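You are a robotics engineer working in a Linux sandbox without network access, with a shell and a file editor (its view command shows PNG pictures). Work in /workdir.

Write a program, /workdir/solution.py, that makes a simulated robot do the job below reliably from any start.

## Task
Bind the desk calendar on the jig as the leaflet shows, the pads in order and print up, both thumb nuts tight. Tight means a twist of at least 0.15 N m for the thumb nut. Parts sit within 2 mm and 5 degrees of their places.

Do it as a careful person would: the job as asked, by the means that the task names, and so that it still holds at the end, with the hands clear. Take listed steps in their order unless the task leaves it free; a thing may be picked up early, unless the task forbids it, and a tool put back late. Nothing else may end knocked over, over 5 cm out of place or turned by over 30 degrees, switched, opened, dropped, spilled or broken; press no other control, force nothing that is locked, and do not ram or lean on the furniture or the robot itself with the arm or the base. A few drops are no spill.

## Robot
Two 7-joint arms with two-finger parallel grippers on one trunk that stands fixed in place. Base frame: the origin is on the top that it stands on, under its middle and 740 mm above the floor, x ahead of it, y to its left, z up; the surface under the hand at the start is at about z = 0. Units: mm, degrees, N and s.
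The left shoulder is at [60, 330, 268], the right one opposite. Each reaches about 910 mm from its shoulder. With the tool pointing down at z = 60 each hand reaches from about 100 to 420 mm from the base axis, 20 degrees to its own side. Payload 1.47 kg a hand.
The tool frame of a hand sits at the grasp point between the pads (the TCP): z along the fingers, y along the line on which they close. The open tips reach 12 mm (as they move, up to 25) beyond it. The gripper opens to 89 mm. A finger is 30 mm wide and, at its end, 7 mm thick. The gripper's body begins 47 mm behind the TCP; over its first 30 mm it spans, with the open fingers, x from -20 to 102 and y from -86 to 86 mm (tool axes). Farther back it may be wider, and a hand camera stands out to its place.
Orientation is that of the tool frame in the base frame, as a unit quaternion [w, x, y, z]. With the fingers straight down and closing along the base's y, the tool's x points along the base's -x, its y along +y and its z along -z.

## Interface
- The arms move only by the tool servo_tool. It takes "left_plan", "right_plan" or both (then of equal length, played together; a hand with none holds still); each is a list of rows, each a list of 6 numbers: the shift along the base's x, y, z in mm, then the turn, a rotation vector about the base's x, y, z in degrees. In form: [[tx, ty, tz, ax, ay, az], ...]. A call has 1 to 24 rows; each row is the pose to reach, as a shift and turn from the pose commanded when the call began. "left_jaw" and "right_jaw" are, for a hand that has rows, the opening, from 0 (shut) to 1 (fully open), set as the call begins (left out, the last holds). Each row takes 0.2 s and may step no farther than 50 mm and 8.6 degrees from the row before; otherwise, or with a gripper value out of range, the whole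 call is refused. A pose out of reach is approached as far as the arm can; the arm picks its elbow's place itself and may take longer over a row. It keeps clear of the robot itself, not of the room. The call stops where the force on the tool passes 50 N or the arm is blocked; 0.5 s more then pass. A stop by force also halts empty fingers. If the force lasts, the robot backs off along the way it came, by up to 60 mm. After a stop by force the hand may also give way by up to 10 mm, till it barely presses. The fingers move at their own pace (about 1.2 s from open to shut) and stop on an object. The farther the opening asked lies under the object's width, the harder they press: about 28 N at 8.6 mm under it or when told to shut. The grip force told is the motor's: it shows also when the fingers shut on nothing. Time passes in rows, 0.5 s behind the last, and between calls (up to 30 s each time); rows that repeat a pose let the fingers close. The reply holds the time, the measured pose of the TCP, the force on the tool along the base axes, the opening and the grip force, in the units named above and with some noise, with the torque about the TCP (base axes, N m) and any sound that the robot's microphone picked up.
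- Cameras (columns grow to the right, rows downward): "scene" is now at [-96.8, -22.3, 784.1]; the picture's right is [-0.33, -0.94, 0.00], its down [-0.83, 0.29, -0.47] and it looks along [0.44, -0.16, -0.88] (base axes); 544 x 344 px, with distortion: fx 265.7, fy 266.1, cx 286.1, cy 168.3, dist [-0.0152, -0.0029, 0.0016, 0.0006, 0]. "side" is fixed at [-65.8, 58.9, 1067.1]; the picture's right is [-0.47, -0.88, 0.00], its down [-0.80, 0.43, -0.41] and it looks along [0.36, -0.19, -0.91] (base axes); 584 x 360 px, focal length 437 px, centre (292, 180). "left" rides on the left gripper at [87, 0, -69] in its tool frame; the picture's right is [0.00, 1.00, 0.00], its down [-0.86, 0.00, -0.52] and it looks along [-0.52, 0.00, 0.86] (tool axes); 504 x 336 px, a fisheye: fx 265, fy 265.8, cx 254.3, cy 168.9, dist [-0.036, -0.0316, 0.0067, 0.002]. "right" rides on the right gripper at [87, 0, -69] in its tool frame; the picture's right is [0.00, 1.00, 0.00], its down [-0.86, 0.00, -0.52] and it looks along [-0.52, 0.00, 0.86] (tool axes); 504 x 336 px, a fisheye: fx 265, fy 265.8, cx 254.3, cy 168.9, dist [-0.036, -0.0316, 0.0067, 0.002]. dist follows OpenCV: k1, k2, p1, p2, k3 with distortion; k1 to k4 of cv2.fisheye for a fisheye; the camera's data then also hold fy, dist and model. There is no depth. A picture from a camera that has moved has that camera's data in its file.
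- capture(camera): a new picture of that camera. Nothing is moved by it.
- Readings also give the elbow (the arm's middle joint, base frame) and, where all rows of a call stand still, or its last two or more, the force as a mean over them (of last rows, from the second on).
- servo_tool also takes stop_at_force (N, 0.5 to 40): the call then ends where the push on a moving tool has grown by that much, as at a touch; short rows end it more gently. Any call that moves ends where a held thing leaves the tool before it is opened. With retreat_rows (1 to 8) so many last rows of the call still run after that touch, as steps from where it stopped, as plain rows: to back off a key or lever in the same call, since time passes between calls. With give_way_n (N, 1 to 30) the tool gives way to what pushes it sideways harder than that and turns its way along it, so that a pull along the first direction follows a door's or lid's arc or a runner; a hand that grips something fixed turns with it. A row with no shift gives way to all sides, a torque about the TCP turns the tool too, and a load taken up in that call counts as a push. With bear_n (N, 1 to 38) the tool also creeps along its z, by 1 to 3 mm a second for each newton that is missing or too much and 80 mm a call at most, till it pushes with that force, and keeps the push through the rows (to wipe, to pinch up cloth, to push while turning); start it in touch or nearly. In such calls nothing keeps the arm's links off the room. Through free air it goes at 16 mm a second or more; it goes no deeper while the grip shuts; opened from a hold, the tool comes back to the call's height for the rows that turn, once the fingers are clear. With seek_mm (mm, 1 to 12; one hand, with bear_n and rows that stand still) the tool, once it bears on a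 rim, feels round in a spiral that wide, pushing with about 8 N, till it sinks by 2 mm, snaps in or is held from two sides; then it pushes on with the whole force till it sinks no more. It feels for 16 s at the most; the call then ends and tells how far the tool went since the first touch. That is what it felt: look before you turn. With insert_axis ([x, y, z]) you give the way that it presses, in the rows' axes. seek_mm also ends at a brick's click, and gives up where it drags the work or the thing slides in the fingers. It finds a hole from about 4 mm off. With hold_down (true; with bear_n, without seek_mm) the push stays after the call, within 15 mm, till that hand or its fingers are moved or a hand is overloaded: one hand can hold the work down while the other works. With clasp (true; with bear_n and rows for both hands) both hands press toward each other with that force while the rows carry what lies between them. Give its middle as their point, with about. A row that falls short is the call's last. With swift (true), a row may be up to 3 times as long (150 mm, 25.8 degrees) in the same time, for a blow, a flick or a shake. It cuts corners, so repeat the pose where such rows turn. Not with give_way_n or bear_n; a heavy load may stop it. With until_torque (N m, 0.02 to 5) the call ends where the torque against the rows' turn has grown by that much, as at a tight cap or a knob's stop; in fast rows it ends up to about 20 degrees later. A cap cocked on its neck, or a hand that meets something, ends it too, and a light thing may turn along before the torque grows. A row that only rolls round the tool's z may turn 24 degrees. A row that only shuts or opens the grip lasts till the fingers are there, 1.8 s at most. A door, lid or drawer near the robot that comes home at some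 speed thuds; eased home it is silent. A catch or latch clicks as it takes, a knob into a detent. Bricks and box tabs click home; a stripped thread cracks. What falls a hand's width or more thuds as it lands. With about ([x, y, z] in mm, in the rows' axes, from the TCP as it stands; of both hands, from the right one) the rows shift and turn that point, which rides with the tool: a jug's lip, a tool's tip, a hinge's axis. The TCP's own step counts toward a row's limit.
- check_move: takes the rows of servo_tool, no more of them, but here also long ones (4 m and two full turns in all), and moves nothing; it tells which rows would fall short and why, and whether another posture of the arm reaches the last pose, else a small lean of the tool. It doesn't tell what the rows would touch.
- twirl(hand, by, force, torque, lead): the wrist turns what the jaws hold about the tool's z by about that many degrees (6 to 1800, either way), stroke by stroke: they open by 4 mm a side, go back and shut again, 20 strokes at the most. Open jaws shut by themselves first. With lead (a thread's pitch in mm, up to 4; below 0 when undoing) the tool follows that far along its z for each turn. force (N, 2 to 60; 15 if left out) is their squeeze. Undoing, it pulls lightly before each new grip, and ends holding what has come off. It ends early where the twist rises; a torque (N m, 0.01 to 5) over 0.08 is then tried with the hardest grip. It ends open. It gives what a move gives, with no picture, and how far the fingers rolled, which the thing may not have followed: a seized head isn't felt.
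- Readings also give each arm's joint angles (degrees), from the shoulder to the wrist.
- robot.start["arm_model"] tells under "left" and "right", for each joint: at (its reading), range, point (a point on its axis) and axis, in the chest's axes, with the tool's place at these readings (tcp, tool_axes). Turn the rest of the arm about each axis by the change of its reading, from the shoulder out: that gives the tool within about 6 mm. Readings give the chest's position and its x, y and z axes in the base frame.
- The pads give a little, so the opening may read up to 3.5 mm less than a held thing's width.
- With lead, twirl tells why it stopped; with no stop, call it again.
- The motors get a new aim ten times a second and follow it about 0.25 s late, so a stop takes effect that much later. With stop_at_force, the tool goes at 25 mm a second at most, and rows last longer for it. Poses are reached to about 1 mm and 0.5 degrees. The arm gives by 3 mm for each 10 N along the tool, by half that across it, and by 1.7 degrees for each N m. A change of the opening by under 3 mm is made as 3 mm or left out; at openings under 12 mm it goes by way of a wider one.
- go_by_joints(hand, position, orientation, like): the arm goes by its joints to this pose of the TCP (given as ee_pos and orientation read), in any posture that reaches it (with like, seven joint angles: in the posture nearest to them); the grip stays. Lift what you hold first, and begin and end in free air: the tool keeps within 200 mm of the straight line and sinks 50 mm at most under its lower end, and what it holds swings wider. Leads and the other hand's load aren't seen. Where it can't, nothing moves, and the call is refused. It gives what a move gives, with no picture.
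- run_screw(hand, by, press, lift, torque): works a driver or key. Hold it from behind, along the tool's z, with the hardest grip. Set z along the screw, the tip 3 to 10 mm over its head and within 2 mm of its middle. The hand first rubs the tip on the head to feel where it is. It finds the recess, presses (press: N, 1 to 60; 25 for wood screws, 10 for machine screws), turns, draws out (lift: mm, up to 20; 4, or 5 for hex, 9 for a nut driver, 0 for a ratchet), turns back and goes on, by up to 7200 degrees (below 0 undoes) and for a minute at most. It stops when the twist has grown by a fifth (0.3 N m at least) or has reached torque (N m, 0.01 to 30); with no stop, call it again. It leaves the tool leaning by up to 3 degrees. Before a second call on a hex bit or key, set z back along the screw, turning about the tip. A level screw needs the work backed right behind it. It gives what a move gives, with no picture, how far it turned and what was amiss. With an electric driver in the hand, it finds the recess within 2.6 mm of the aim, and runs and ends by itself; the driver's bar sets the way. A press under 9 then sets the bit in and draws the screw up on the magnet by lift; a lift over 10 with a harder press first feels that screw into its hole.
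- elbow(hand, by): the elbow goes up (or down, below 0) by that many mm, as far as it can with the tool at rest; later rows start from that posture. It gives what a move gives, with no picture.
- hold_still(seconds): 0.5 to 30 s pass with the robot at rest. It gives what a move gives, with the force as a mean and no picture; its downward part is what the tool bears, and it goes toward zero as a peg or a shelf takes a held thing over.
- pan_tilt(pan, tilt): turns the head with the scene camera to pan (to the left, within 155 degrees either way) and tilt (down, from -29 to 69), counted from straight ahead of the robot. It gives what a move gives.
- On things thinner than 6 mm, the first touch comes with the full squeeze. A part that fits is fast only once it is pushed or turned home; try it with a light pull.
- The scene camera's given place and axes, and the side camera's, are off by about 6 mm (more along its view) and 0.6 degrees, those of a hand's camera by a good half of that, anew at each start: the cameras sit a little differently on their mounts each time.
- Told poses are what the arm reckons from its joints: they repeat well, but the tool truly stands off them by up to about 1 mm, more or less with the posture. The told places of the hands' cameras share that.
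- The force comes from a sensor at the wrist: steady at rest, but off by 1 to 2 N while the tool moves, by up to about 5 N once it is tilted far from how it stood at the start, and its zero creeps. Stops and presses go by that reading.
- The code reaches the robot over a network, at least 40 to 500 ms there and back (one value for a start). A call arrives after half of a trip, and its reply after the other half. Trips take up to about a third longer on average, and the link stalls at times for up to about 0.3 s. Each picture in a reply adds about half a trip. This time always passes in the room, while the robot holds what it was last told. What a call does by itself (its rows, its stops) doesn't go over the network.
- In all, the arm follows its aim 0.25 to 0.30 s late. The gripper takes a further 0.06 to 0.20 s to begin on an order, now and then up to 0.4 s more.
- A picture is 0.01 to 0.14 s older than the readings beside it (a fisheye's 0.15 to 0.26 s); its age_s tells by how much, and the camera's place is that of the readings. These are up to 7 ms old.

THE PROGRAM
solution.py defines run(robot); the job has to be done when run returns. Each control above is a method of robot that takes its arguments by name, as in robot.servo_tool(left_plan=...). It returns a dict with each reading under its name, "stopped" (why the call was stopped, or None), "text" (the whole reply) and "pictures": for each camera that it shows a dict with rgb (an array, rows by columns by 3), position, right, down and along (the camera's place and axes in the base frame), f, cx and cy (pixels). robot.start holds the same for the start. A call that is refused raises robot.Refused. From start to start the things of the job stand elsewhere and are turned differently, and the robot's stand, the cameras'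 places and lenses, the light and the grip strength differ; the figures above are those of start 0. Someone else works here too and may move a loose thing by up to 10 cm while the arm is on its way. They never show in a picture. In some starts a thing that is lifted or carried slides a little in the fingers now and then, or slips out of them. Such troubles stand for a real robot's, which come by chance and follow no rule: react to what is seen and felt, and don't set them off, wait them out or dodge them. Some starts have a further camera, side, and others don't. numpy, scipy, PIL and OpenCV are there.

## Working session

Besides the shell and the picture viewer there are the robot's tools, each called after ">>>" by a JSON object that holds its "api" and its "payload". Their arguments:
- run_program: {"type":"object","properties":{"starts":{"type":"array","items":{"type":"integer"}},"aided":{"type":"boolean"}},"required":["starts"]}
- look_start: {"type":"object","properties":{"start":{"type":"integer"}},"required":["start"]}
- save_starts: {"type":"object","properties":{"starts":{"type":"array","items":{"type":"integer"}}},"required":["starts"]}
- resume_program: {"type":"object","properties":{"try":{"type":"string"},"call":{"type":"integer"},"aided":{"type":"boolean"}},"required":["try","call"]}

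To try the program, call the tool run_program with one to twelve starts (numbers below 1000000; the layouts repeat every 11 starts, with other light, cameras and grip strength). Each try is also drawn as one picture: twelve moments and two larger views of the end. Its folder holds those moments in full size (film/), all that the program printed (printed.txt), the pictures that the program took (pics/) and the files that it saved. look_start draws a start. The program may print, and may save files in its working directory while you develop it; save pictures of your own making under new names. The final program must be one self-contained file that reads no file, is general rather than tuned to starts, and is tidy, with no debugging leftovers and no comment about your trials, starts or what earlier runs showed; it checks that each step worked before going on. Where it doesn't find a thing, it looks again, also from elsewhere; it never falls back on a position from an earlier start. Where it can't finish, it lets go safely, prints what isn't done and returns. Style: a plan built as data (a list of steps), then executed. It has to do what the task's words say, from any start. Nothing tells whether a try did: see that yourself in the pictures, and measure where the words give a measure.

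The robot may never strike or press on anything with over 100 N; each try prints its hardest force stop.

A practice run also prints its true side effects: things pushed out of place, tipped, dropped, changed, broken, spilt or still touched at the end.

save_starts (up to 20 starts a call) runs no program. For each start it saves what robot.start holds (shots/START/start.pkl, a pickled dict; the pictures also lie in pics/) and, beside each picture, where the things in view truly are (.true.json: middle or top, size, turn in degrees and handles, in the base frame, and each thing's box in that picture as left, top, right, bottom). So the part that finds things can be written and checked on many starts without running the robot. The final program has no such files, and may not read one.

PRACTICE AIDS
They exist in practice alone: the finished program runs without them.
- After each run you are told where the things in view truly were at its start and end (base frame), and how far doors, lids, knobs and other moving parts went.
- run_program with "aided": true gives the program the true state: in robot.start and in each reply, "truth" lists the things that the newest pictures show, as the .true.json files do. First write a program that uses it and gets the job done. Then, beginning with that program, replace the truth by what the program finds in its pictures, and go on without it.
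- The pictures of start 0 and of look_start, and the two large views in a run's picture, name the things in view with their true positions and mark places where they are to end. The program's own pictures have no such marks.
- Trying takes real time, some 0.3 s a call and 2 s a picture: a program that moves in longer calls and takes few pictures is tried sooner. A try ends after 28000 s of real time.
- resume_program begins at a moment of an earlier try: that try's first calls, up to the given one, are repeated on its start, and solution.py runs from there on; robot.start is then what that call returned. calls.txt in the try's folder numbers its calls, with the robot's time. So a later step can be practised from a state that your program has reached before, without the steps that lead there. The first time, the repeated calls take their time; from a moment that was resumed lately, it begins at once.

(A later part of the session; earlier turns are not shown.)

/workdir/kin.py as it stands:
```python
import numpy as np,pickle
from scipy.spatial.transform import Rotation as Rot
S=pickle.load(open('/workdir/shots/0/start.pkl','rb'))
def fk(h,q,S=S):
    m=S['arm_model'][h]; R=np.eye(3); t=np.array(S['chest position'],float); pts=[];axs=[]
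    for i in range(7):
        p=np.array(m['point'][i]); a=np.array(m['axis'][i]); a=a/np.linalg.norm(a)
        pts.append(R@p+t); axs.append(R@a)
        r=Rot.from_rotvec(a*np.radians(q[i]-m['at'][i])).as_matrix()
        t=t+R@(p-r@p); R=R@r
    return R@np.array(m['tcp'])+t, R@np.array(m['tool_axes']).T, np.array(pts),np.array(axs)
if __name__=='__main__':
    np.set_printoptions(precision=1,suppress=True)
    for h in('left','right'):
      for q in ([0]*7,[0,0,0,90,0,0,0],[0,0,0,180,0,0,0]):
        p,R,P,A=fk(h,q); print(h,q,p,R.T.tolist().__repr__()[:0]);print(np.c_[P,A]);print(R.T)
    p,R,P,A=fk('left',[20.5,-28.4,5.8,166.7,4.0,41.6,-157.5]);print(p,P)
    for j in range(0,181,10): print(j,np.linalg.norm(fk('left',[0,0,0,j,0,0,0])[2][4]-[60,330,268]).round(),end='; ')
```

View /tmp/m.png

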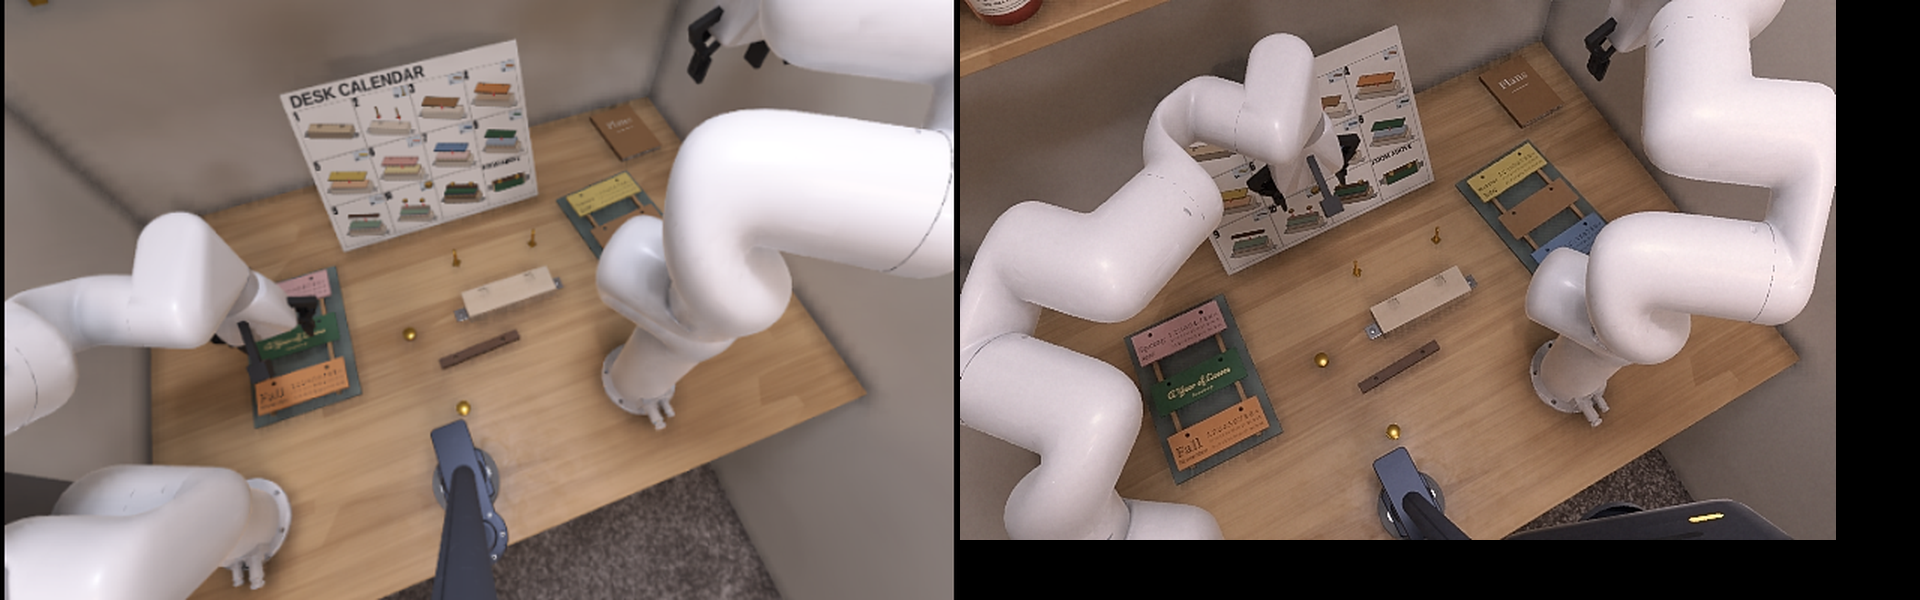

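```bash
cd /workdir; cat > camlib.py <<'E'
import numpy as np,cv2,json
def load(path):
    d=json.load(open(path.replace('.png','.json'))); d['rgb']=cv2.imread(path)[:,:,::-1].copy(); return d
def project(p,X):
    X=np.asarray(X,float); R=np.array([p['right'],p['down'],p['along']]); c=(X-np.array(p['position']))@R.T
    fy=p.get('fy',p['f']); m=p.get('model')
    if m=='fisheye':
        r=np.hypot(c[...,0],c[...,1])+1e-12; t=np.arctan2(r,c[...,2]); k=p['dist']; t2=t*t
        s=t*(1+t2*(k[0]+t2*(k[1]+t2*(k[2]+t2*k[3]))))/r; s=np.where(t<1.3,s,1e3); x=c[...,0]*s;y=c[...,1]*s
    else:
        x=c[...,0]/c[...,2];y=c[...,1]/c[...,2]
        if m:
            k1,k2,p1,p2,k3=p['dist'];r2=x*x+y*y;g=1+r2*(k1+r2*(k2+r2*k3))
            x,y=x*g+2*p1*x*y+p2*(r2+2*x*x),y*g+p1*(r2+2*y*y)+2*p2*x*y
    return np.stack([p['f']*x+p['cx'],fy*y+p['cy']],-1)
def ortho(p,x0,x1,y0,y1,z,res):
    xs=np.arange(x1,x0,-res);ys=np.arange(y1,y0,-res)
    X,Y=np.meshgrid(xs,ys,indexing='ij'); uv=project(p,np.stack([X,Y,X*0+z],-1)).astype(np.float32)
    return cv2.remap(p['rgb'],uv[...,0],uv[...,1],cv2.INTER_CUBIC)
E
python3 - <<'E'
from camlib import *
ims=[]
for i in range(11):
    p=load(f'shots/{i}/pics/000_scene.png'); im=ortho(p,-200,900,-900,700,0,3.3).copy()
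    for x in range(-200,900,100): cv2.line(im,(0,int((900-x)/3.3)),(8 if x else 600,int((900-x)/3.3)),(255,255,0))
    for y in range(-900,700,100): cv2.line(im,(int((700-y)/3.3),0),(int((700-y)/3.3),8 if y not in(0,500,-700) else 400),(255,255,0))
    cv2.putText(im,str(i),(15,30),0,0.8,(255,0,0),2); ims.append(im)
ims.append(ims[0]*0)
cv2.imwrite('/tmp/m.png',np.vstack([np.hstack(ims[k:k+4]) for k in (0,4,8)])[:,:,::-1])
E
```

```text
(no output)
```

View /tmp/m.png

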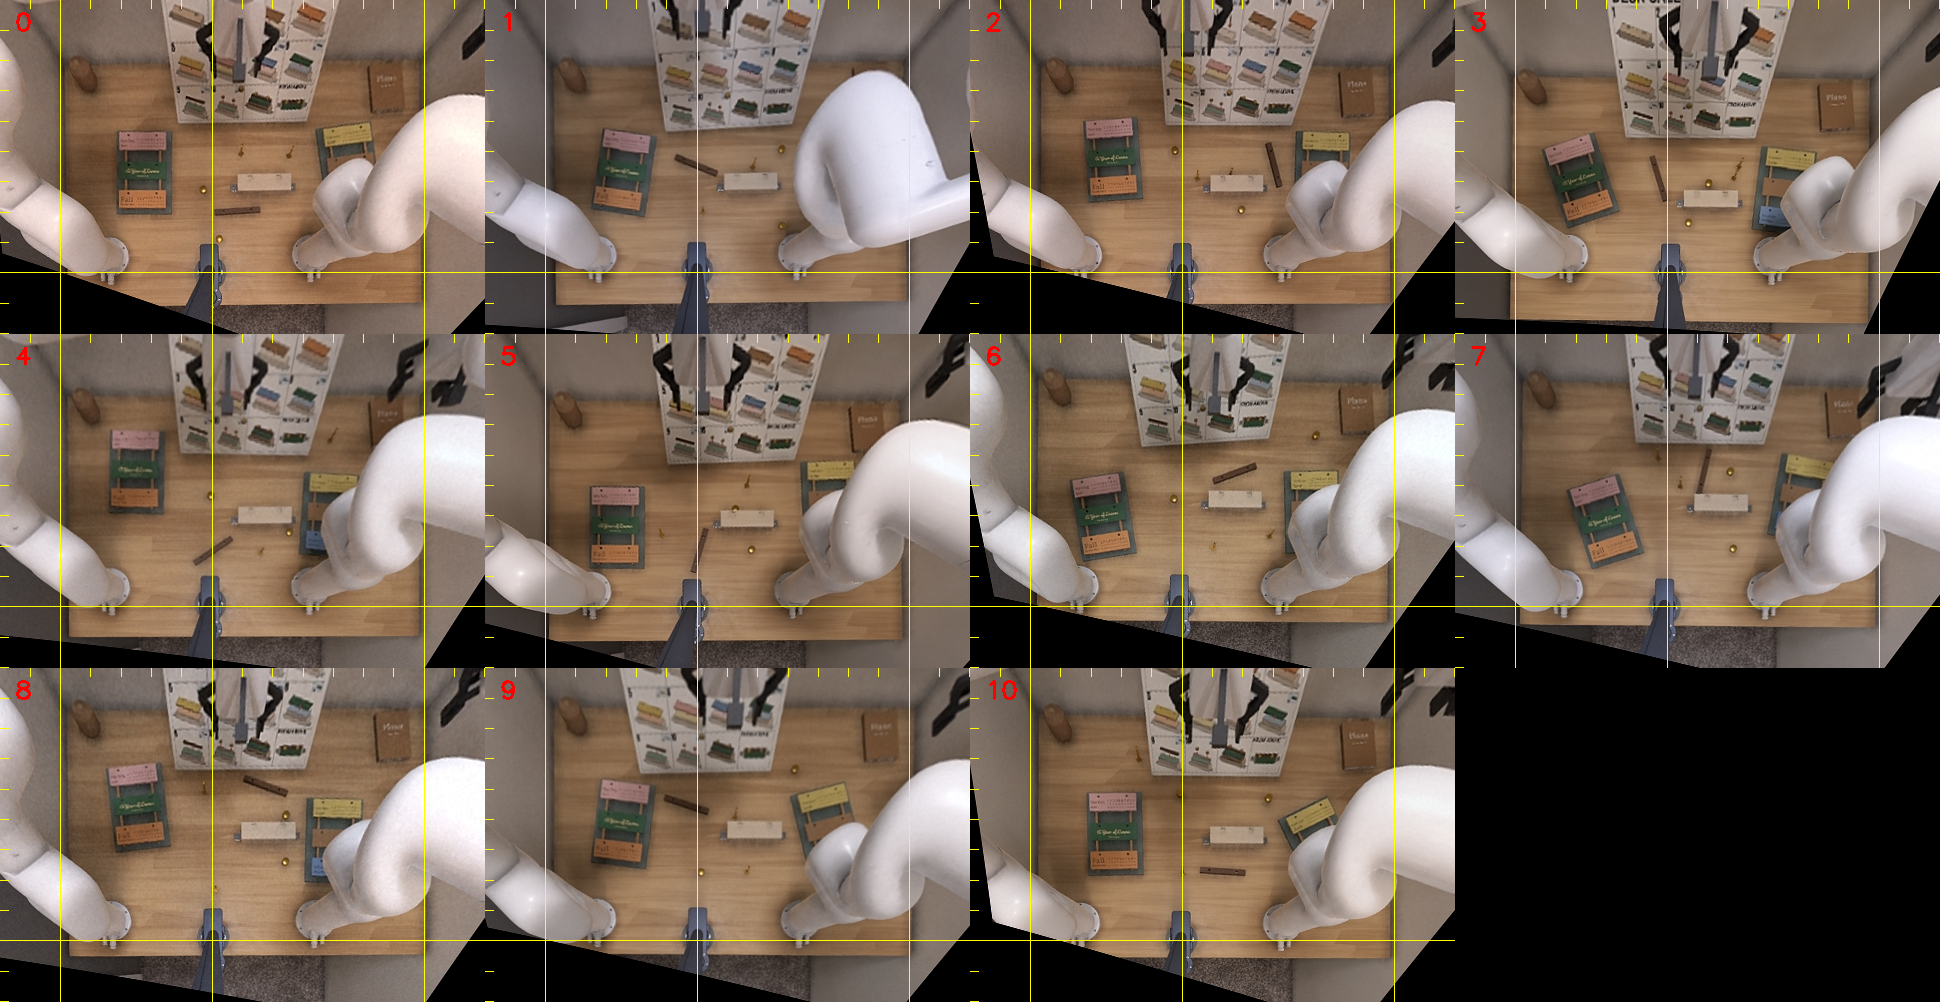

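```bash
cd /workdir; python3 - <<'E'
from camlib import *; from kin import *
ims=[]
for i,c in ((0,'side'),(4,'side'),(10,'side'),(5,'scene')):
    S=pickle.load(open(f'shots/{i}/start.pkl','rb')); p=S['pictures'][c]; k=1.6
    im=cv2.resize(p['rgb'],None,fx=k,fy=k,interpolation=cv2.INTER_CUBIC)
    def line(a,b,col):
        u=project(p,np.linspace(a,b,10))*k; cv2.polylines(im,[u.astype(np.int32)],False,col,1)
    for h in('left','right'):
        t,R,P,A=fk(h,S[h+'_joint angles'],S)
        knee=P[3]+np.cross(A[3],-A[4] if h=='left' else A[4])*77.5*-1
        ch=[P[0]-[0,0,268],P[0],P[2],P[3],knee,P[4],P[6],t]
        for a,b in zip(ch,ch[1:]): line(a,b,(255,0,0))
        for j in(1,3,5):
            line(P[j],P[j]+A[j]*150,(0,160,0)); line(P[j],P[j]-A[j]*150,(0,0,255))
            for d in (-100,-50,50,100): cv2.circle(im,tuple((project(p,P[j]+A[j]*d)*k).astype(int).tolist()),2,(0,0,0),-1)
    o=np.zeros((576,935,3),np.uint8); o[:im.shape[0],:im.shape[1]]=im[:576,:935]; ims.append(o)
cv2.imwrite('/tmp/m.png',np.vstack([np.hstack(ims[k:k+2]) for k in (0,2)])[:,:,::-1])
E
```

```text
(no output)
```

View /tmp/m.png

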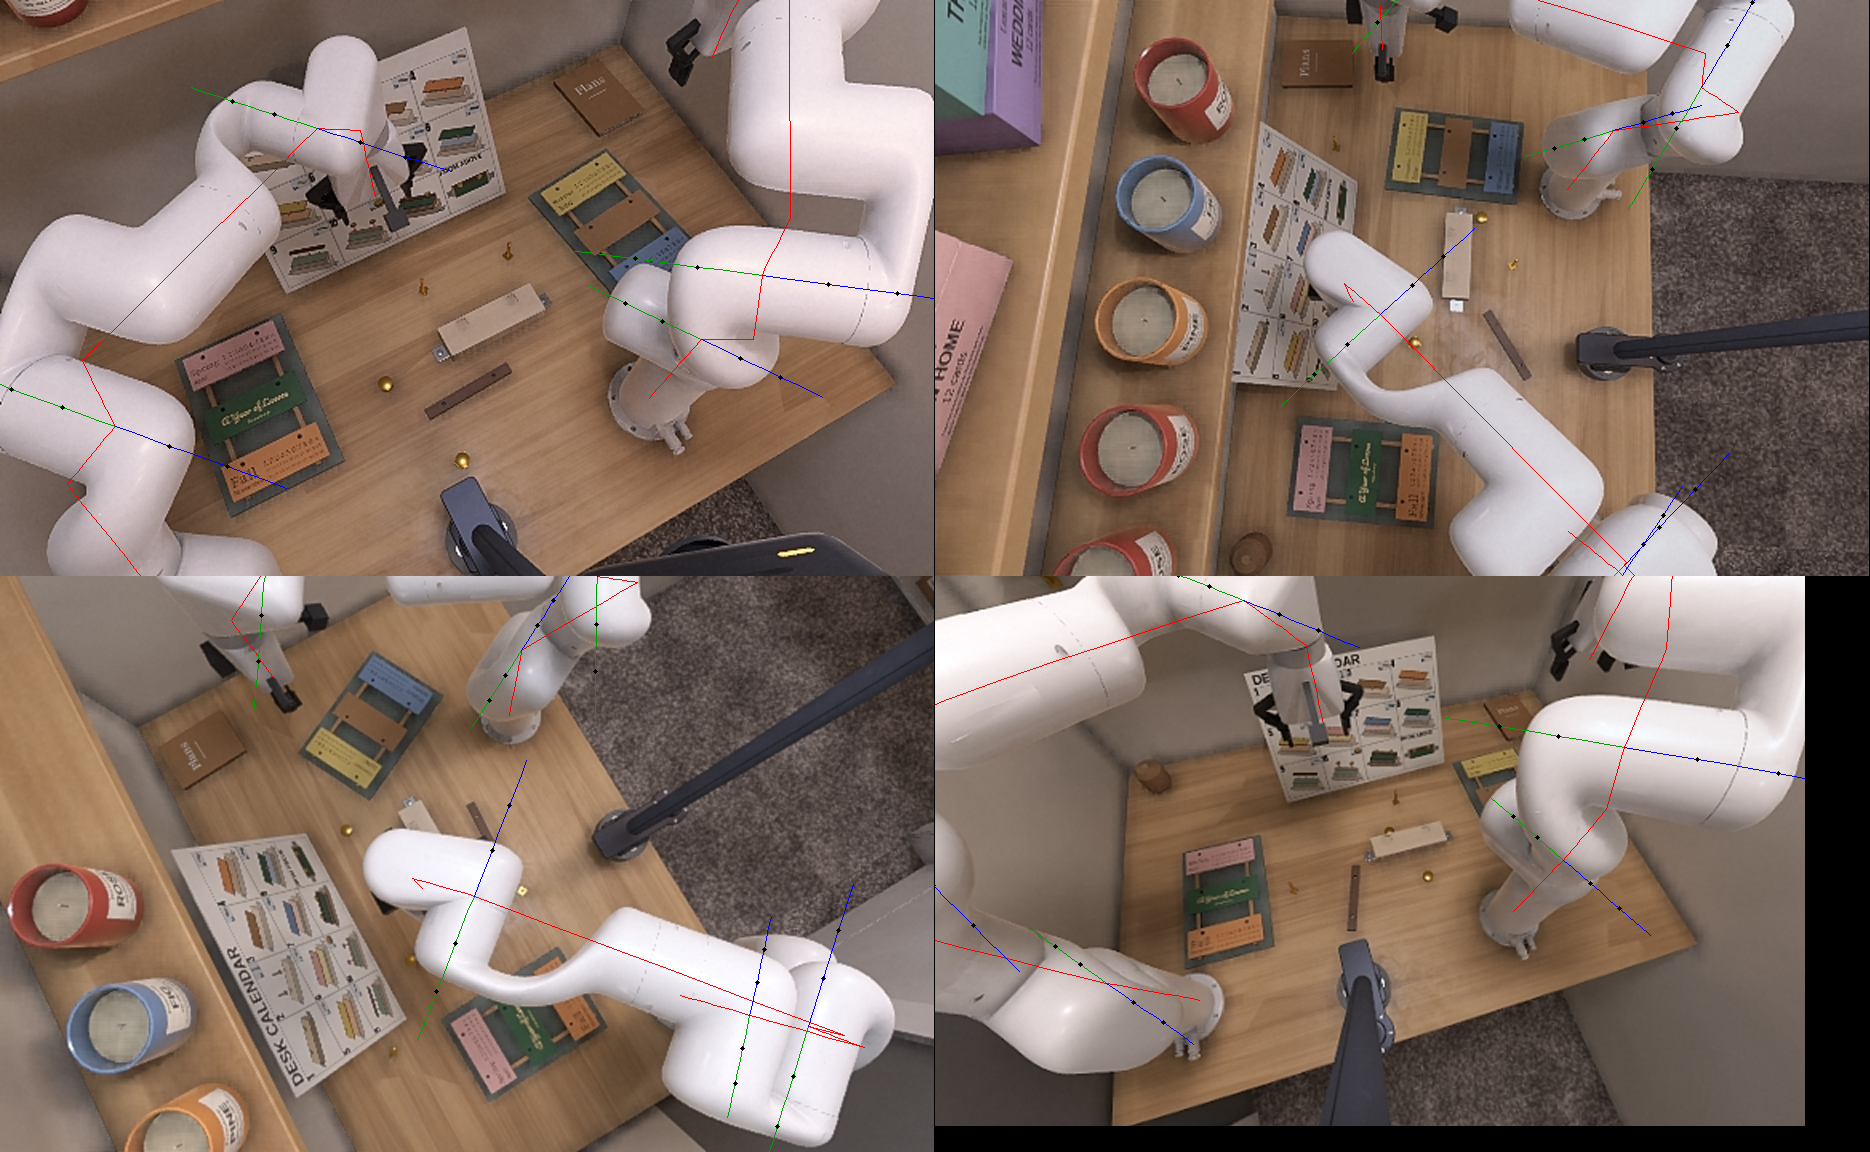

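```bash
cd /workdir; cat > emu.py <<'E'
from kin import *
import re
np.set_printoptions(precision=1,suppress=True,linewidth=200)
L=[l for l in open('runs/002_start0/printed.txt') if l.startswith('move')]
Q=[np.array(S['left_joint angles'])]+[np.array(eval(l[l.rindex('['):])) for l in L]
def track(h,q,p1,R1,W=np.ones(7)):
    p0,R0,_,_=fk(h,q); rv=Rot.from_matrix(R1@R0.T).as_rotvec(); q=q.copy()
    for s in np.r_[np.linspace(0,1,30),1,1]:
        p,R,P,A=fk(h,q); e=np.r_[(p0+(p1-p0)*s-p)/1000,Rot.from_matrix(Rot.from_rotvec(rv*s).as_matrix()@R0@R.T).as_rotvec()]
        J=np.vstack([np.cross(A,(p-P)/1000).T,A.T])
        q+=np.degrees(W*(J.T@np.linalg.solve((J*W)@J.T+1e-6*np.eye(6),e)))
    return q
for a,b in zip(Q,Q[1:]):
    p,R,_,_=fk('left',b); print(b,track('left',a,p,R)-b)
E
python3 emu.py
```

```text
[  40.9   13.2   14.    98.3  -25.8   57.6 -113.9] [ 0.2 -0.  -0.2  0.   0.1 -0.  -0. ]
[  24.7   15.8    8.1   97.9  -19.    48.3 -137.7] [ 0.7 -0.  -0.8  0.   0.3 -0.1 -0.2]
[  31.9   26.8    9.6   81.5  -23.    56.1 -130. ] [ 0.5 -0.  -0.6  0.   0.3 -0.1 -0.2]
[  41.8   45.9    9.6   50.7  -25.5   69.2 -126.3] [ 0.3 -0.  -0.5  0.   0.4 -0.1 -0.1]
[  47.2   61.9    6.5   22.3  -23.3   80.9 -129.8] [-0.3 -0.3  1.3  0.5 -1.2 -0.1  0.3]
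[  26.4   12.     7.9  113.5  -23.6   37.4 -129.4] [-15964.2  -2910.5   7039.6  -1864.9  -9676.9   5358.8   -891.9]
[  33.2   22.4    9.9   98.3  -27.4   45.3 -121.3] [ 0.5 -0.  -0.6  0.   0.3 -0.1 -0.2]
[  41.3   37.8   11.    74.3  -29.    56.3 -117. ] [ 0.5 -0.1 -0.7  0.   0.5 -0.1 -0.2]
[  52.8   66.9    8.2   23.   -26.6   77.4 -121.9] [-0.2 -0.3  0.9  0.6 -0.9 -0.2  0.3]
[  29.1   12.2    6.9  124.4  -33.1   28.2 -117.1] [ -299.2   436.9    71.5  -562.4  -780.4 -1029.5  2109.1]
[  35.2   21.5    9.6  110.2  -33.8   36.6 -110.9] [ 0.5 -0.  -0.6  0.   0.3 -0.1 -0.2]
[  42.6   35.4   11.3   88.5  -33.9   46.8 -107.4] [ 0.4 -0.1 -0.6  0.   0.4 -0.1 -0.2]
[  50.3   52.4   11.6   59.5  -33.1   59.4 -108.8] [ 0.2 -0.  -0.4  0.   0.3 -0.1 -0.1]
[  34.1    7.    25.3  105.8   -3.5   67.8 -119.7] [ 1.  -0.1 -1.   0.   0.1 -0.  -0.1]
[  44.1   27.9   22.    99.9  -12.6   54.9 -108.6] [-1.6  0.3  1.9 -0.  -1.2  0.2  0.8]
[  44.3   31.6   21.3  102.4  -14.4   48.5 -107.4] [ 0.3 -0.1 -0.3  0.   0.2 -0.  -0.1]
[  33.4   27.2   20.8  109.4  -12.7   45.6 -119.1] [ 0.5 -0.1 -0.5  0.   0.4 -0.  -0.2]
[  28.6    3.2   26.4  147.9   -3.3   29.5 -122.2] [ 0.9 -0.  -0.9  0.   0.1 -0.  -0.1]
[  28.8   -5.9   26.6  146.5    3.9   38.9 -127.8] [ 0.2  0.  -0.2  0.  -0.  -0.   0. ]
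[  18.7  -25.     4.4  160.2    3.    44.5 -159.4] [-0.9 -0.   1.  -0.   0.6  0.  -0.4]
[  20.5  -28.4    5.8  166.7    4.    41.6 -157.5] [-0.2 -0.   0.2 -0.   0.1  0.  -0.1]
```

```bash
cd /workdir; cat > devlib.py <<'E'
import numpy as np, pickle, time
from scipy.spatial.transform import Rotation as Rot
DOWN=np.array([[-1,0,0],[0,1,0],[0,0,-1.]])
def quatR(q): return Rot.from_quat([q[1],q[2],q[3],q[0]]).as_matrix()
def Rquat(R): q=Rot.from_matrix(R).as_quat(); return [float(q[3]),float(q[0]),float(q[1]),float(q[2])]
def rz(a): return Rot.from_euler('z',a,degrees=True).as_matrix()
def ry(a): return Rot.from_euler('y',a,degrees=True).as_matrix()
def rx(a): return Rot.from_euler('x',a,degrees=True).as_matrix()
class Dev:
    def __init__(s,robot):
        s.robot=robot; s.r=robot.start; s.log=[]; s.cmd={h:s.pose(h) for h in('left','right')}
    def pose(s,h): return np.array(s.r[h+'_ee_pos']),quatR(s.r[h+'_orientation'])
    def show(s,h,tag):
        r=s.r; print(tag,h,r[h+'_ee_pos'],r[h+'_orientation'],'F',r[h+'_force'],'M',r[h+'_moment'],'open',r[h+'_opening'],r[h+'_grip_force'],'q',r[h+'_joint angles'],'t',r['time'],r['stopped'] or '')
        for l in r['text'].split('\n'):
            if ':' not in l or l.startswith(('sound','hardest')): print('    >',l)
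    def move(s,h,p,R,jaw=None,step=35,hold=1,**kw):
        p0,R0=s.cmd[h]; d=np.array(p)-p0; rv=Rot.from_matrix(R@R0.T).as_rotvec(degrees=True)
        n=int(max(1,np.ceil(np.linalg.norm(d)/step),np.ceil(np.linalg.norm(rv)/8)))
        if n+hold>24:
            s.move(h,p0+d/2,Rot.from_rotvec(rv/2,degrees=True).as_matrix()@R0,jaw,step,0,**kw); return s.move(h,p,R,jaw,step,hold,**kw)
        rows=[list(map(float,np.r_[d,rv]*(i+1)/n)) for i in range(n)]; rows+=rows[-1:]*hold
        kw[h+'_plan']=rows
        if jaw is not None: kw[h+'_jaw']=float(jaw)
        s.r=s.robot.servo_tool(**kw)
        s.cmd[h]=s.pose(h) if s.r['stopped'] else (np.array(p,float),R)
        s.show(h,'move %s'%np.round(p,1)); return s.r
    def jaw(s,h,mm): return s.move(h,*s.cmd[h],jaw=mm/89,hold=7)
    def snap(s,h,tag=''):
        p=s.robot.capture(camera=h)['pictures'][h]; s.log.append(dict(tag=tag,hand=h,pic=p,read={k:v for k,v in s.r.items() if k not in('pictures','truth','arm_model')}))
        pickle.dump(s.log,open('log.pkl','wb')); return p
    def joints(s,h,p,R,like=None):
        s.r=s.robot.go_by_joints(hand=h,position=list(map(float,p)),orientation=Rquat(R),**({'like':list(map(float,like))} if like is not None else {}))
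        s.cmd[h]=s.pose(h) if s.r['stopped'] else (np.array(p,float),R); s.show(h,'joints')
E
cat > exp.py <<'E'
def run(robot):
    d=Dev(robot); h='left'
    print(robot.start['truth'][:2])
    for yaw,p in ((0,[330,-170,110]),(0,[340,-125,62]),(-45,[310,-200,100]),(-90,[290,-190,100]),(-180,[270,-170,100]),(-225,[270,-140,100]),(-260,[290,-150,100])):
        pass
    c=np.array([300,-170,0.])
    d.move(h,[330,-170,130],DOWN); d.snap(h,'jig')
    d.move(h,[350,-125,75],DOWN); d.snap(h,'jig')
    for yaw in (45,90,135,180,225,270):
        d.move(h,[300,-170,110],rz(yaw)@DOWN); d.snap(h,'jig')
    d.move(h,[300,-170,150],rz(135)@DOWN); d.move(h,[393,-104,120],DOWN)
    d.move(h,[420,-104,30+60],DOWN); d.move(h,[435,-104,45],DOWN); d.snap(h,'post')
    d.move(h,[393,-104,35],DOWN); d.snap(h,'post')
    d.move(h,[393,-104,120],DOWN);d.move(h,[410,-104,110],ry(-25)@DOWN);d.move(h,[410,-104,60],ry(-25)@DOWN); d.snap(h,'post')
    d.move(h,[393,-104,120],DOWN)
    d.move(h,[310,21,100],DOWN); d.move(h,[310,21,22],DOWN); d.snap(h,'nut')
    d.move(h,[360,21,40],DOWN)
    for o in (89,70,56,40,23,12,6,0):
        d.jaw(h,o); d.snap(h,'finger%d'%o); d.move(h,[360,21,0],DOWN,stop_at_force=3,step=4,hold=0); d.r=robot.hold_still(seconds=0.5); d.show(h,'still'); d.move(h,[360,21,35],DOWN)
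    d.jaw(h,89)
    d.move(h,[360,21,150],DOWN); d.move(h,[450,200,150],DOWN); d.move(h,[470,167,50],DOWN);d.snap(h,'pad'); d.move(h,[470,200,200],DOWN)
    h='right'
    R=rz(-90)@DOWN
    d.move(h,[345,-456,150],R)
    p0=d.cmd[h][0]
    for t in ([252,-467,30],[218,-438,30],[181,-356,30]):
        r=robot.check_move(right_plan=[list(map(float,np.r_[(np.array(t)-p0)*[1,1,k],0,0,0])) for k in (0,0.5,1)]); print(r.keys(),r['text'])
    d.move(h,[252,-467,150],R); d.move(h,[252,-467,60],R); d.snap(h,'blue'); d.move(h,[345,-456,150],R)
    d.move(h,[364,-535,355],R)
    q=np.array(d.r['right_joint angles']); t=time.time()
    d.joints(h,[364,-535,355],R,[60,0,-94,130,0,50,q[6]])
    print(d.r['text'])
E
cat devlib.py exp.py > solution.py
```

```text
(no output)
```

>>> {"api": "run_program", "payload": {"starts": [0], "aided": true}}

```text
start 0: the program ran to its end; ended at 135 s after 88 calls; force stops 1, the hardest at 68 N; side effects: none; picture: runs/003_start0/film.png
truly, at the start (base frame, mm): back board middle [345.0, -456.0, 19.0], turned -83.0 degrees; orange pad middle [241.0, 215.0, 20.0], turned -91.0 degrees; yellow pad middle [437.0, -444.0, 20.0], turned -83.0 degrees; pink pad middle [427.0, 212.0, 20.0], turned -91.0 degrees; blue pad middle [252.0, -467.0, 20.0], turned -83.0 degrees; green cover middle [334.0, 214.0, 19.0], turned -91.0 degrees; walnut header bar middle [205.0, -90.0, 5.0], turned -87.0 degrees; binding post middle [384.0, -262.0, 25.0], turned -76.0 degrees; binding post middle [393.0, -104.0, 25.0], turned 145.0 degrees; thumb nut middle [114.0, -30.0, 7.0], turned 180.0 degrees; thumb nut middle [275.0, 21.0, 7.0], turned -56.0 degrees; leaflet middle [591.0, -110.0, 133.0], turned -90.0 degrees;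 pad board middle [345.0, -456.0, 9.0], turned -83.0 degrees; pad board middle [334.0, 214.0, 9.0], turned -91.0 degrees; pocket notebook middle [597.0, -580.0, 6.0], turned -86.0 degrees
truly, at the end (base frame, mm): back board middle [345.0, -456.0, 19.0], turned -83.0 degrees; orange pad middle [241.0, 215.0, 20.0], turned -91.0 degrees; yellow pad middle [437.0, -444.0, 20.0], turned -83.0 degrees; pink pad middle [427.0, 212.0, 20.0], turned -91.0 degrees; blue pad middle [252.0, -467.0, 20.0], turned -83.0 degrees; green cover middle [334.0, 214.0, 19.0], turned -91.0 degrees; walnut header bar middle [205.0, -90.0, 5.0], turned -87.0 degrees; binding post middle [384.0, -262.0, 25.0], turned -76.0 degrees; binding post middle [393.0, -104.0, 25.0], turned 145.0 degrees; thumb nut middle [114.0, -30.0, 7.0], turned 180.0 degrees; thumb nut middle [275.0, 21.0, 7.0], turned -56.0 degrees; pad board middle [334.0, 214.0, 9.0], turned -91.0 degrees; twine ball middle [627.0, 390.0, 37.0], turned -86.0 degrees; leaflet middle [591.0, -110.0, 133.0], turned -90.0 degrees; scented candle middle [603.0, 160.0, 600.0], turned -93.0 degrees; scented candle middle [610.0, 267.0, 600.0], turned -80.0 degrees
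would meet the robot's body; short by 15.0 mm and 0.0 degrees; another posture of the arm reaches the last pose)
dict_keys(['stopped', 'text', 'right hand would fall short', 'truth', 'pictures']) right hand would fall short: row 1, 2, 3 (row 1: the arm would meet the robot's body; short by 68.0 mm and 0.0 degrees; no clear posture reaches the last pose from here)
move [ 252 -467  150] right [252.6, -471.8, 162.1] [0.001, 0.673, 0.74, 0.001] F [-0.2, 0.1, 0.0] M [-0.02, -0.05, 0.0] open 89.0 0.1 q [-119.0, -103.2, 55.1, 157.3, 62.1, 115.3, 166.2] t 124.9 
move [ 252 -467   60] right [253.3, -471.8, 110.8] [-0.001, 0.673, 0.74, 0.002] F [-0.2, 0.2, 0.1] M [-0.04, -0.04, 0.0] open 89.0 0.3 q [-110.6, -102.0, 66.8, 162.9, 71.3, 108.4, 170.6] t 126.0 
move [ 345 -456  150] right [346.0, -460.8, 200.6] [0.001, 0.673, 0.74, 0.001] F [-0.2, -0.2, -0.1] M [0.01, -0.05, 0.0] open 89.0 0.0 q [-127.5, -104.7, 51.5, 140.2, 68.5, 125.5, 175.3] t 128.4 
move [ 364 -535  355] right [365.0, -539.9, 405.9] [0.001, 0.674, 0.739, 0.001] F [-0.3, -0.2, 0.2] M [0.02, -0.06, 0.0] open 89.0 0.1 q [-149.7, -70.9, 42.1, 99.8, 55.3, 129.5, 173.8] t 131.5 
joints right [288.3, -493.8, 512.6] [0.321, 0.088, 0.843, 0.423] F [-0.4, 0.3, 0.0] M [-0.03, -0.06, -0.07] open 89.0 0.0 q [-64.8, -24.7, -12.9, 113.3, 54.9, 120.3, 133.6] t 134.6 stopped (right hand): the force on the tool passed its limit at 68 N (the readings are from after the stop); the commanded pose is now the measured one
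    > the right wrist leant on something, up to 18 N
time: 134.6
left_ee_pos: [470.5, 199.8, 200.0]
left_orientation: [0.001, 0.001, 1.0, -0.001]
left_force: [-0.5, 0.2, -0.5]
left_moment: [-0.02, -0.07, 0.0]
left_opening: 89.0
left_grip_force: 0.0
left_joint angles: [15.5, -5.7, 2.1, 128.1, 0.3, 57.4, -162.7]
left_elbow: [82.0, 322.0, 564.9]
right_ee_pos: [288.3, -493.8, 512.6]
right_orientation: [0.321, 0.088, 0.843, 0.423]
right_force: [-0.4, 0.3, 0.0]
right_moment: [-0.03, -0.06, -0.07]
right_opening: 89.0
right_grip_force: 0.0
right_joint angles: [-64.8, -24.7, -12.9, 113.3, 54.9, 120.3, 133.6]
right_elbow: [17.0, -266.0, 555.9]
the right wrist leant on something, up to 18 N
chest position: [0.0, 0.2, 268.0]
chest axes: [[1.0, 0.0, 0.0001], [0.0, 1.0, -0.0004], [-0.0001, 0.0004, 1.0]]
head pan, tilt: [-19.4, 62.0]
stops so far: 1, the hardest at 68 N
stopped (right hand): the force on the tool passed its limit at 68 N (the readings are from after the stop); the commanded pose is now the measured one
```

```bash
cd /workdir; ls runs runs/003_start0; cat runs/003_start0/printed.txt | cut -c1-220 | grep -E "still|stopped|right|dict|row|>" | head -70
```

```text
runs:
002_start0
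003_start0

runs/003_start0:
calls.txt
film
film.png
log.pkl
pics
printed.txt
solution.py
move [360  21   0] left [360.0, 20.1, 11.9] [-0.001, 0.0, 1.0, 0.0] F [-0.3, 0.1, 0.6] M [-0.01, -0.04, 0.0] open 89.0 0.1 q [34.4, 17.3, 10.8, 137.0, -7.1, 26.3, -128.9] t 52.1 stopped in row 9 (left hand): the force on
still left [360.1, 21.3, 12.0] [-0.001, 0.0, 1.0, 0.0] F [-0.6, 0.1, 0.1] M [-0.01, -0.09, 0.0] open 89.0 0.3 q [34.3, 17.2, 10.7, 137.1, -7.1, 26.3, -129.0] t 53.4 
move [360  21   0] left [360.0, 21.7, 18.7] [-0.001, 0.0, 1.0, 0.0] F [-0.2, 0.5, 1.0] M [-0.02, -0.04, 0.01] open 70.1 0.1 q [33.6, 16.1, 11.5, 137.2, -6.9, 27.2, -129.2] t 59.8 stopped in row 6 (left hand): the force o
still left [360.0, 21.6, 18.7] [-0.001, 0.0, 1.0, 0.0] F [0.0, 0.2, 0.8] M [0.0, -0.02, 0.02] open 70.1 0.0 q [33.6, 16.1, 11.5, 137.2, -6.9, 27.2, -129.2] t 61.0 
move [360  21   0] left [360.0, 21.0, 21.8] [0.002, 0.0, 1.0, 0.0] F [-0.4, 0.0, 0.9] M [0.03, -0.05, 0.0] open 56.0 0.1 q [33.4, 15.6, 11.9, 137.3, -7.2, 27.4, -128.8] t 67.2 stopped in row 5 (left hand): the force on t
still left [360.0, 21.0, 21.8] [0.003, 0.0, 1.0, 0.0] F [-0.4, -0.1, 0.7] M [0.04, -0.08, 0.0] open 56.0 0.0 q [33.4, 15.6, 11.8, 137.3, -7.3, 27.4, -128.7] t 68.5 
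move [360  21   0] left [360.0, 20.7, 24.0] [-0.001, 0.001, 1.0, 0.0] F [-0.3, 0.3, 0.5] M [-0.01, -0.07, 0.01] open 40.0 0.0 q [32.9, 15.4, 12.4, 137.1, -6.9, 28.1, -129.2] t 74.6 stopped in row 5 (left hand): the force
still left [360.0, 20.7, 24.0] [-0.001, 0.001, 1.0, 0.0] F [-0.1, 0.4, 0.3] M [-0.03, -0.06, 0.01] open 40.0 0.1 q [32.9, 15.4, 12.4, 137.1, -6.9, 28.1, -129.2] t 75.9 
move [360  21   0] left [360.1, 20.9, 25.1] [-0.001, 0.001, 1.0, 0.0] F [-0.6, 0.3, 1.0] M [-0.04, -0.07, 0.0] open 22.7 0.1 q [32.5, 15.2, 12.7, 137.0, -6.9, 28.3, -129.2] t 81.9 stopped in row 5 (left hand): the force 
still left [360.0, 21.0, 25.1] [-0.001, 0.001, 1.0, 0.0] F [-0.3, 0.1, 0.1] M [-0.02, -0.05, 0.0] open 22.7 0.1 q [32.5, 15.2, 12.7, 137.1, -6.9, 28.3, -129.2] t 83.2 
move [360  21   0] left [359.7, 21.3, 25.0] [0.003, -0.003, 1.0, -0.001] F [-0.5, 0.5, 0.5] M [0.0, -0.03, 0.0] open 12.2 0.3 q [32.5, 15.0, 12.7, 137.4, -7.4, 27.8, -128.3] t 89.2 stopped in row 4 (left hand): the force
still left [359.8, 21.2, 25.1] [0.003, -0.004, 1.0, -0.001] F [-0.3, 0.2, 0.3] M [-0.04, -0.05, 0.0] open 12.2 0.0 q [32.5, 15.0, 12.7, 137.5, -7.4, 27.7, -128.2] t 90.5 
move [360  21   0] left [360.2, 21.0, 24.9] [-0.001, 0.001, 1.0, 0.001] F [-0.3, 0.3, 0.1] M [-0.02, -0.05, 0.01] open 6.1 0.0 q [32.0, 15.3, 13.2, 137.1, -7.2, 28.3, -129.0] t 96.4 stopped in row 5 (left hand): the forc
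still left [360.2, 21.0, 24.9] [-0.001, 0.001, 1.0, 0.0] F [0.0, 0.2, 0.0] M [-0.01, -0.02, 0.01] open 6.1 0.0 q [32.0, 15.3, 13.2, 137.1, -7.2, 28.3, -129.0] t 97.6 
move [360  21   0] left [360.0, 21.6, 24.2] [-0.001, 0.001, 1.0, 0.001] F [-0.5, 0.4, 0.8] M [-0.01, -0.05, 0.01] open 0.0 22.8 q [31.7, 15.4, 13.4, 137.1, -7.4, 28.2, -128.9] t 103.5 stopped in row 5 (left hand): the fo
still left [359.9, 21.7, 24.2] [-0.001, 0.001, 1.0, 0.0] F [-0.3, 0.1, -0.1] M [-0.01, -0.05, 0.01] open 0.0 22.8 q [31.7, 15.4, 13.4, 137.1, -7.4, 28.2, -128.9] t 104.8 
move [ 345 -456  150] right [346.1, -459.9, 162.4] [0.001, 0.673, 0.74, 0.002] F [-0.4, 0.0, 0.1] M [0.0, -0.08, 0.0] open 89.0 0.1 q [-128.6, -115.5, 54.0, 144.1, 76.6, 131.3, 175.3] t 121.7 
dict_keys(['stopped', 'text', 'right hand would fall short', 'truth', 'pictures']) right hand would fall short: row 2, 3 (row 2: the arm would meet the robot's body; short by 10.0 mm and 0.0 degrees; another posture of t
dict_keys(['stopped', 'text', 'right hand would fall short', 'truth', 'pictures']) right hand would fall short: row 1, 2, 3 (row 1: the arm would meet the robot's body; short by 15.0 mm and 0.0 degrees; another posture o
dict_keys(['stopped', 'text', 'right hand would fall short', 'truth', 'pictures']) right hand would fall short: row 1, 2, 3 (row 1: the arm would meet the robot's body; short by 68.0 mm and 0.0 degrees; no clear posture 
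move [ 252 -467  150] right [252.6, -471.8, 162.1] [0.001, 0.673, 0.74, 0.001] F [-0.2, 0.1, 0.0] M [-0.02, -0.05, 0.0] open 89.0 0.1 q [-119.0, -103.2, 55.1, 157.3, 62.1, 115.3, 166.2] t 124.9 
move [ 252 -467   60] right [253.3, -471.8, 110.8] [-0.001, 0.673, 0.74, 0.002] F [-0.2, 0.2, 0.1] M [-0.04, -0.04, 0.0] open 89.0 0.3 q [-110.6, -102.0, 66.8, 162.9, 71.3, 108.4, 170.6] t 126.0 
move [ 345 -456  150] right [346.0, -460.8, 200.6] [0.001, 0.673, 0.74, 0.001] F [-0.2, -0.2, -0.1] M [0.01, -0.05, 0.0] open 89.0 0.0 q [-127.5, -104.7, 51.5, 140.2, 68.5, 125.5, 175.3] t 128.4 
move [ 364 -535  355] right [365.0, -539.9, 405.9] [0.001, 0.674, 0.739, 0.001] F [-0.3, -0.2, 0.2] M [0.02, -0.06, 0.0] open 89.0 0.1 q [-149.7, -70.9, 42.1, 99.8, 55.3, 129.5, 173.8] t 131.5 
joints right [288.3, -493.8, 512.6] [0.321, 0.088, 0.843, 0.423] F [-0.4, 0.3, 0.0] M [-0.03, -0.06, -0.07] open 89.0 0.0 q [-64.8, -24.7, -12.9, 113.3, 54.9, 120.3, 133.6] t 134.6 stopped (right hand): the force on the 
    > the right wrist leant on something, up to 18 N
right_ee_pos: [288.3, -493.8, 512.6]
right_orientation: [0.321, 0.088, 0.843, 0.423]
right_force: [-0.4, 0.3, 0.0]
right_moment: [-0.03, -0.06, -0.07]
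right_opening: 89.0
right_grip_force: 0.0
right_joint angles: [-64.8, -24.7, -12.9, 113.3, 54.9, 120.3, 133.6]
right_elbow: [17.0, -266.0, 555.9]
the right wrist leant on something, up to 18 N
stopped (right hand): the force on the tool passed its limit at 68 N (the readings are from after the stop); the commanded pose is now the measured one
```

```bash
cd /workdir; python3 - <<'E'
import pickle,cv2,numpy as np
L=pickle.load(open('runs/003_start0/log.pkl','rb'))
print([(i,l['tag']) for i,l in enumerate(L)])
def crop(i,x,y,w,h,k): 
    im=L[i]['pic']['rgb'][::-1,::-1]; return cv2.resize(im[y:y+h,x:x+w],None,fx=k,fy=k,interpolation=cv2.INTER_CUBIC)
a=np.hstack([crop(8,192,60,120,240,3),crop(9,192,60,120,240,3),crop(10,192,60,120,240,3),np.vstack([crop(11,192,110,120,120,3),crop(1,192,140,120,120,3)]),np.vstack([crop(20,192,120,120,120,3),crop(18,192,40,120,120,3)])])
cv2.imwrite('/tmp/m.png',a[:,:,::-1])
E
head -12 runs/003_start0/printed.txt | cut -c1-330
```

```text
[(0, 'jig'), (1, 'jig'), (2, 'jig'), (3, 'jig'), (4, 'jig'), (5, 'jig'), (6, 'jig'), (7, 'jig'), (8, 'post'), (9, 'post'), (10, 'post'), (11, 'nut'), (12, 'finger89'), (13, 'finger70'), (14, 'finger56'), (15, 'finger40'), (16, 'finger23'), (17, 'finger12'), (18, 'finger6'), (19, 'finger0'), (20, 'pad'), (21, 'blue')]
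[{'name': 'back board', 'centre': [345.0, -456.0, 19.0], 'size': [150.0, 56.0, 3.0], 'yaw': -83.0, 'tilt': 0, 'foot_top_z': [17.0, 20.0]}, {'name': 'orange pad', 'centre': [241.0, 215.0, 20.0], 'size': [150.0, 56.0, 6.0], 'yaw': -91.0, 'tilt': 0, 'foot_top_z': [17.0, 23.0]}]
move [ 330 -170  130] left [330.1, -169.9, 130.4] [0.0, 0.0, 1.0, 0.0] F [-0.2, 0.1, -0.2] M [0.0, -0.02, 0.0] open 89.0 0.1 q [44.7, 25.6, 19.6, 101.0, -10.2, 55.1, -111.7] t 2.1 
move [ 350 -125   75] left [349.8, -125.4, 75.4] [0.0, 0.0, 1.0, 0.0] F [0.1, -0.1, -0.1] M [0.01, 0.0, 0.0] open 89.0 0.1 q [40.5, 25.6, 18.4, 111.1, -11.1, 45.0, -114.9] t 4.1 
move [ 300 -170  110] left [299.7, -170.3, 110.1] [0.0, -0.383, 0.924, -0.001] F [-0.2, 0.1, 0.0] M [0.0, -0.03, 0.01] open 89.0 0.1 q [52.2, 24.2, 13.7, 106.0, -7.2, 50.6, -65.7] t 6.9 
move [ 300 -170  110] left [300.0, -170.3, 110.3] [-0.001, -0.706, 0.708, 0.0] F [-0.2, 0.2, -0.2] M [-0.02, -0.03, 0.0] open 89.0 0.1 q [59.9, 23.6, 4.9, 106.0, -2.4, 50.4, -24.1] t 9.5 
move [ 300 -170  110] left [299.8, -169.9, 110.1] [0.002, 0.924, -0.383, 0.0] F [0.0, 0.0, -0.1] M [0.01, 0.0, 0.0] open 89.0 0.0 q [65.5, 23.5, -1.4, 106.2, 0.9, 50.1, 18.8] t 12.1 
move [ 300 -170  110] left [300.2, -169.9, 110.0] [-0.001, 1.0, -0.001, 0.001] F [-0.1, -0.2, 0.1] M [0.03, 0.0, 0.0] open 89.0 0.1 q [71.3, 23.8, -7.8, 105.9, 3.9, 50.6, 61.7] t 14.7 
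move [ 300 -170  110] left [300.1, -169.9, 110.1] [-0.001, 0.924, 0.382, -0.001] F [0.0, -0.2, -0.1] M [0.04, 0.0, 0.0] open 89.0 0.1 q [78.9, 24.5, -16.3, 105.9, 8.7, 50.9, 103.4] t 17.3 
move [ 300 -170  110] left [300.2, -170.4, 109.7] [0.0, 0.708, 0.707, -0.001] F [0.0, 0.0, -0.1] M [0.0, 0.0, 0.0] open 89.0 0.0 q [84.7, 25.5, -22.9, 105.7, 12.6, 51.3, 145.8] t 19.9 
move [ 300 -170  150] left [300.5, -170.2, 149.9] [0.0, 0.924, -0.383, 0.001] F [-0.3, 0.0, -0.1] M [0.01, -0.05, 0.0] open 89.0 0.1 q [66.5, 20.4, -2.5, 103.7, 0.9, 55.8, 18.7] t 24.7 
move [ 393 -104  120] left [393.3, -104.1, 120.4] [-0.001, -0.001, 1.0, -0.001] F [-0.2, -0.2, 0.0] M [0.04, -0.03, 0.0] open 89.0 0.0 q [40.1, 22.0, 13.6, 107.4, -6.3, 51.4, -123.2] t 29.1 
move [ 420 -104   90] left [420.3, -104.1, 89.7] [-0.001, -0.002, 1.0, -0.001] F [0.0, 0.0, -0.1] M [0.01, 0.0, 0.01] open 89.0 0.1 q [40.9, 27.5, 10.5, 104.3, -6.2, 48.8, -125.4] t 30.5 
```

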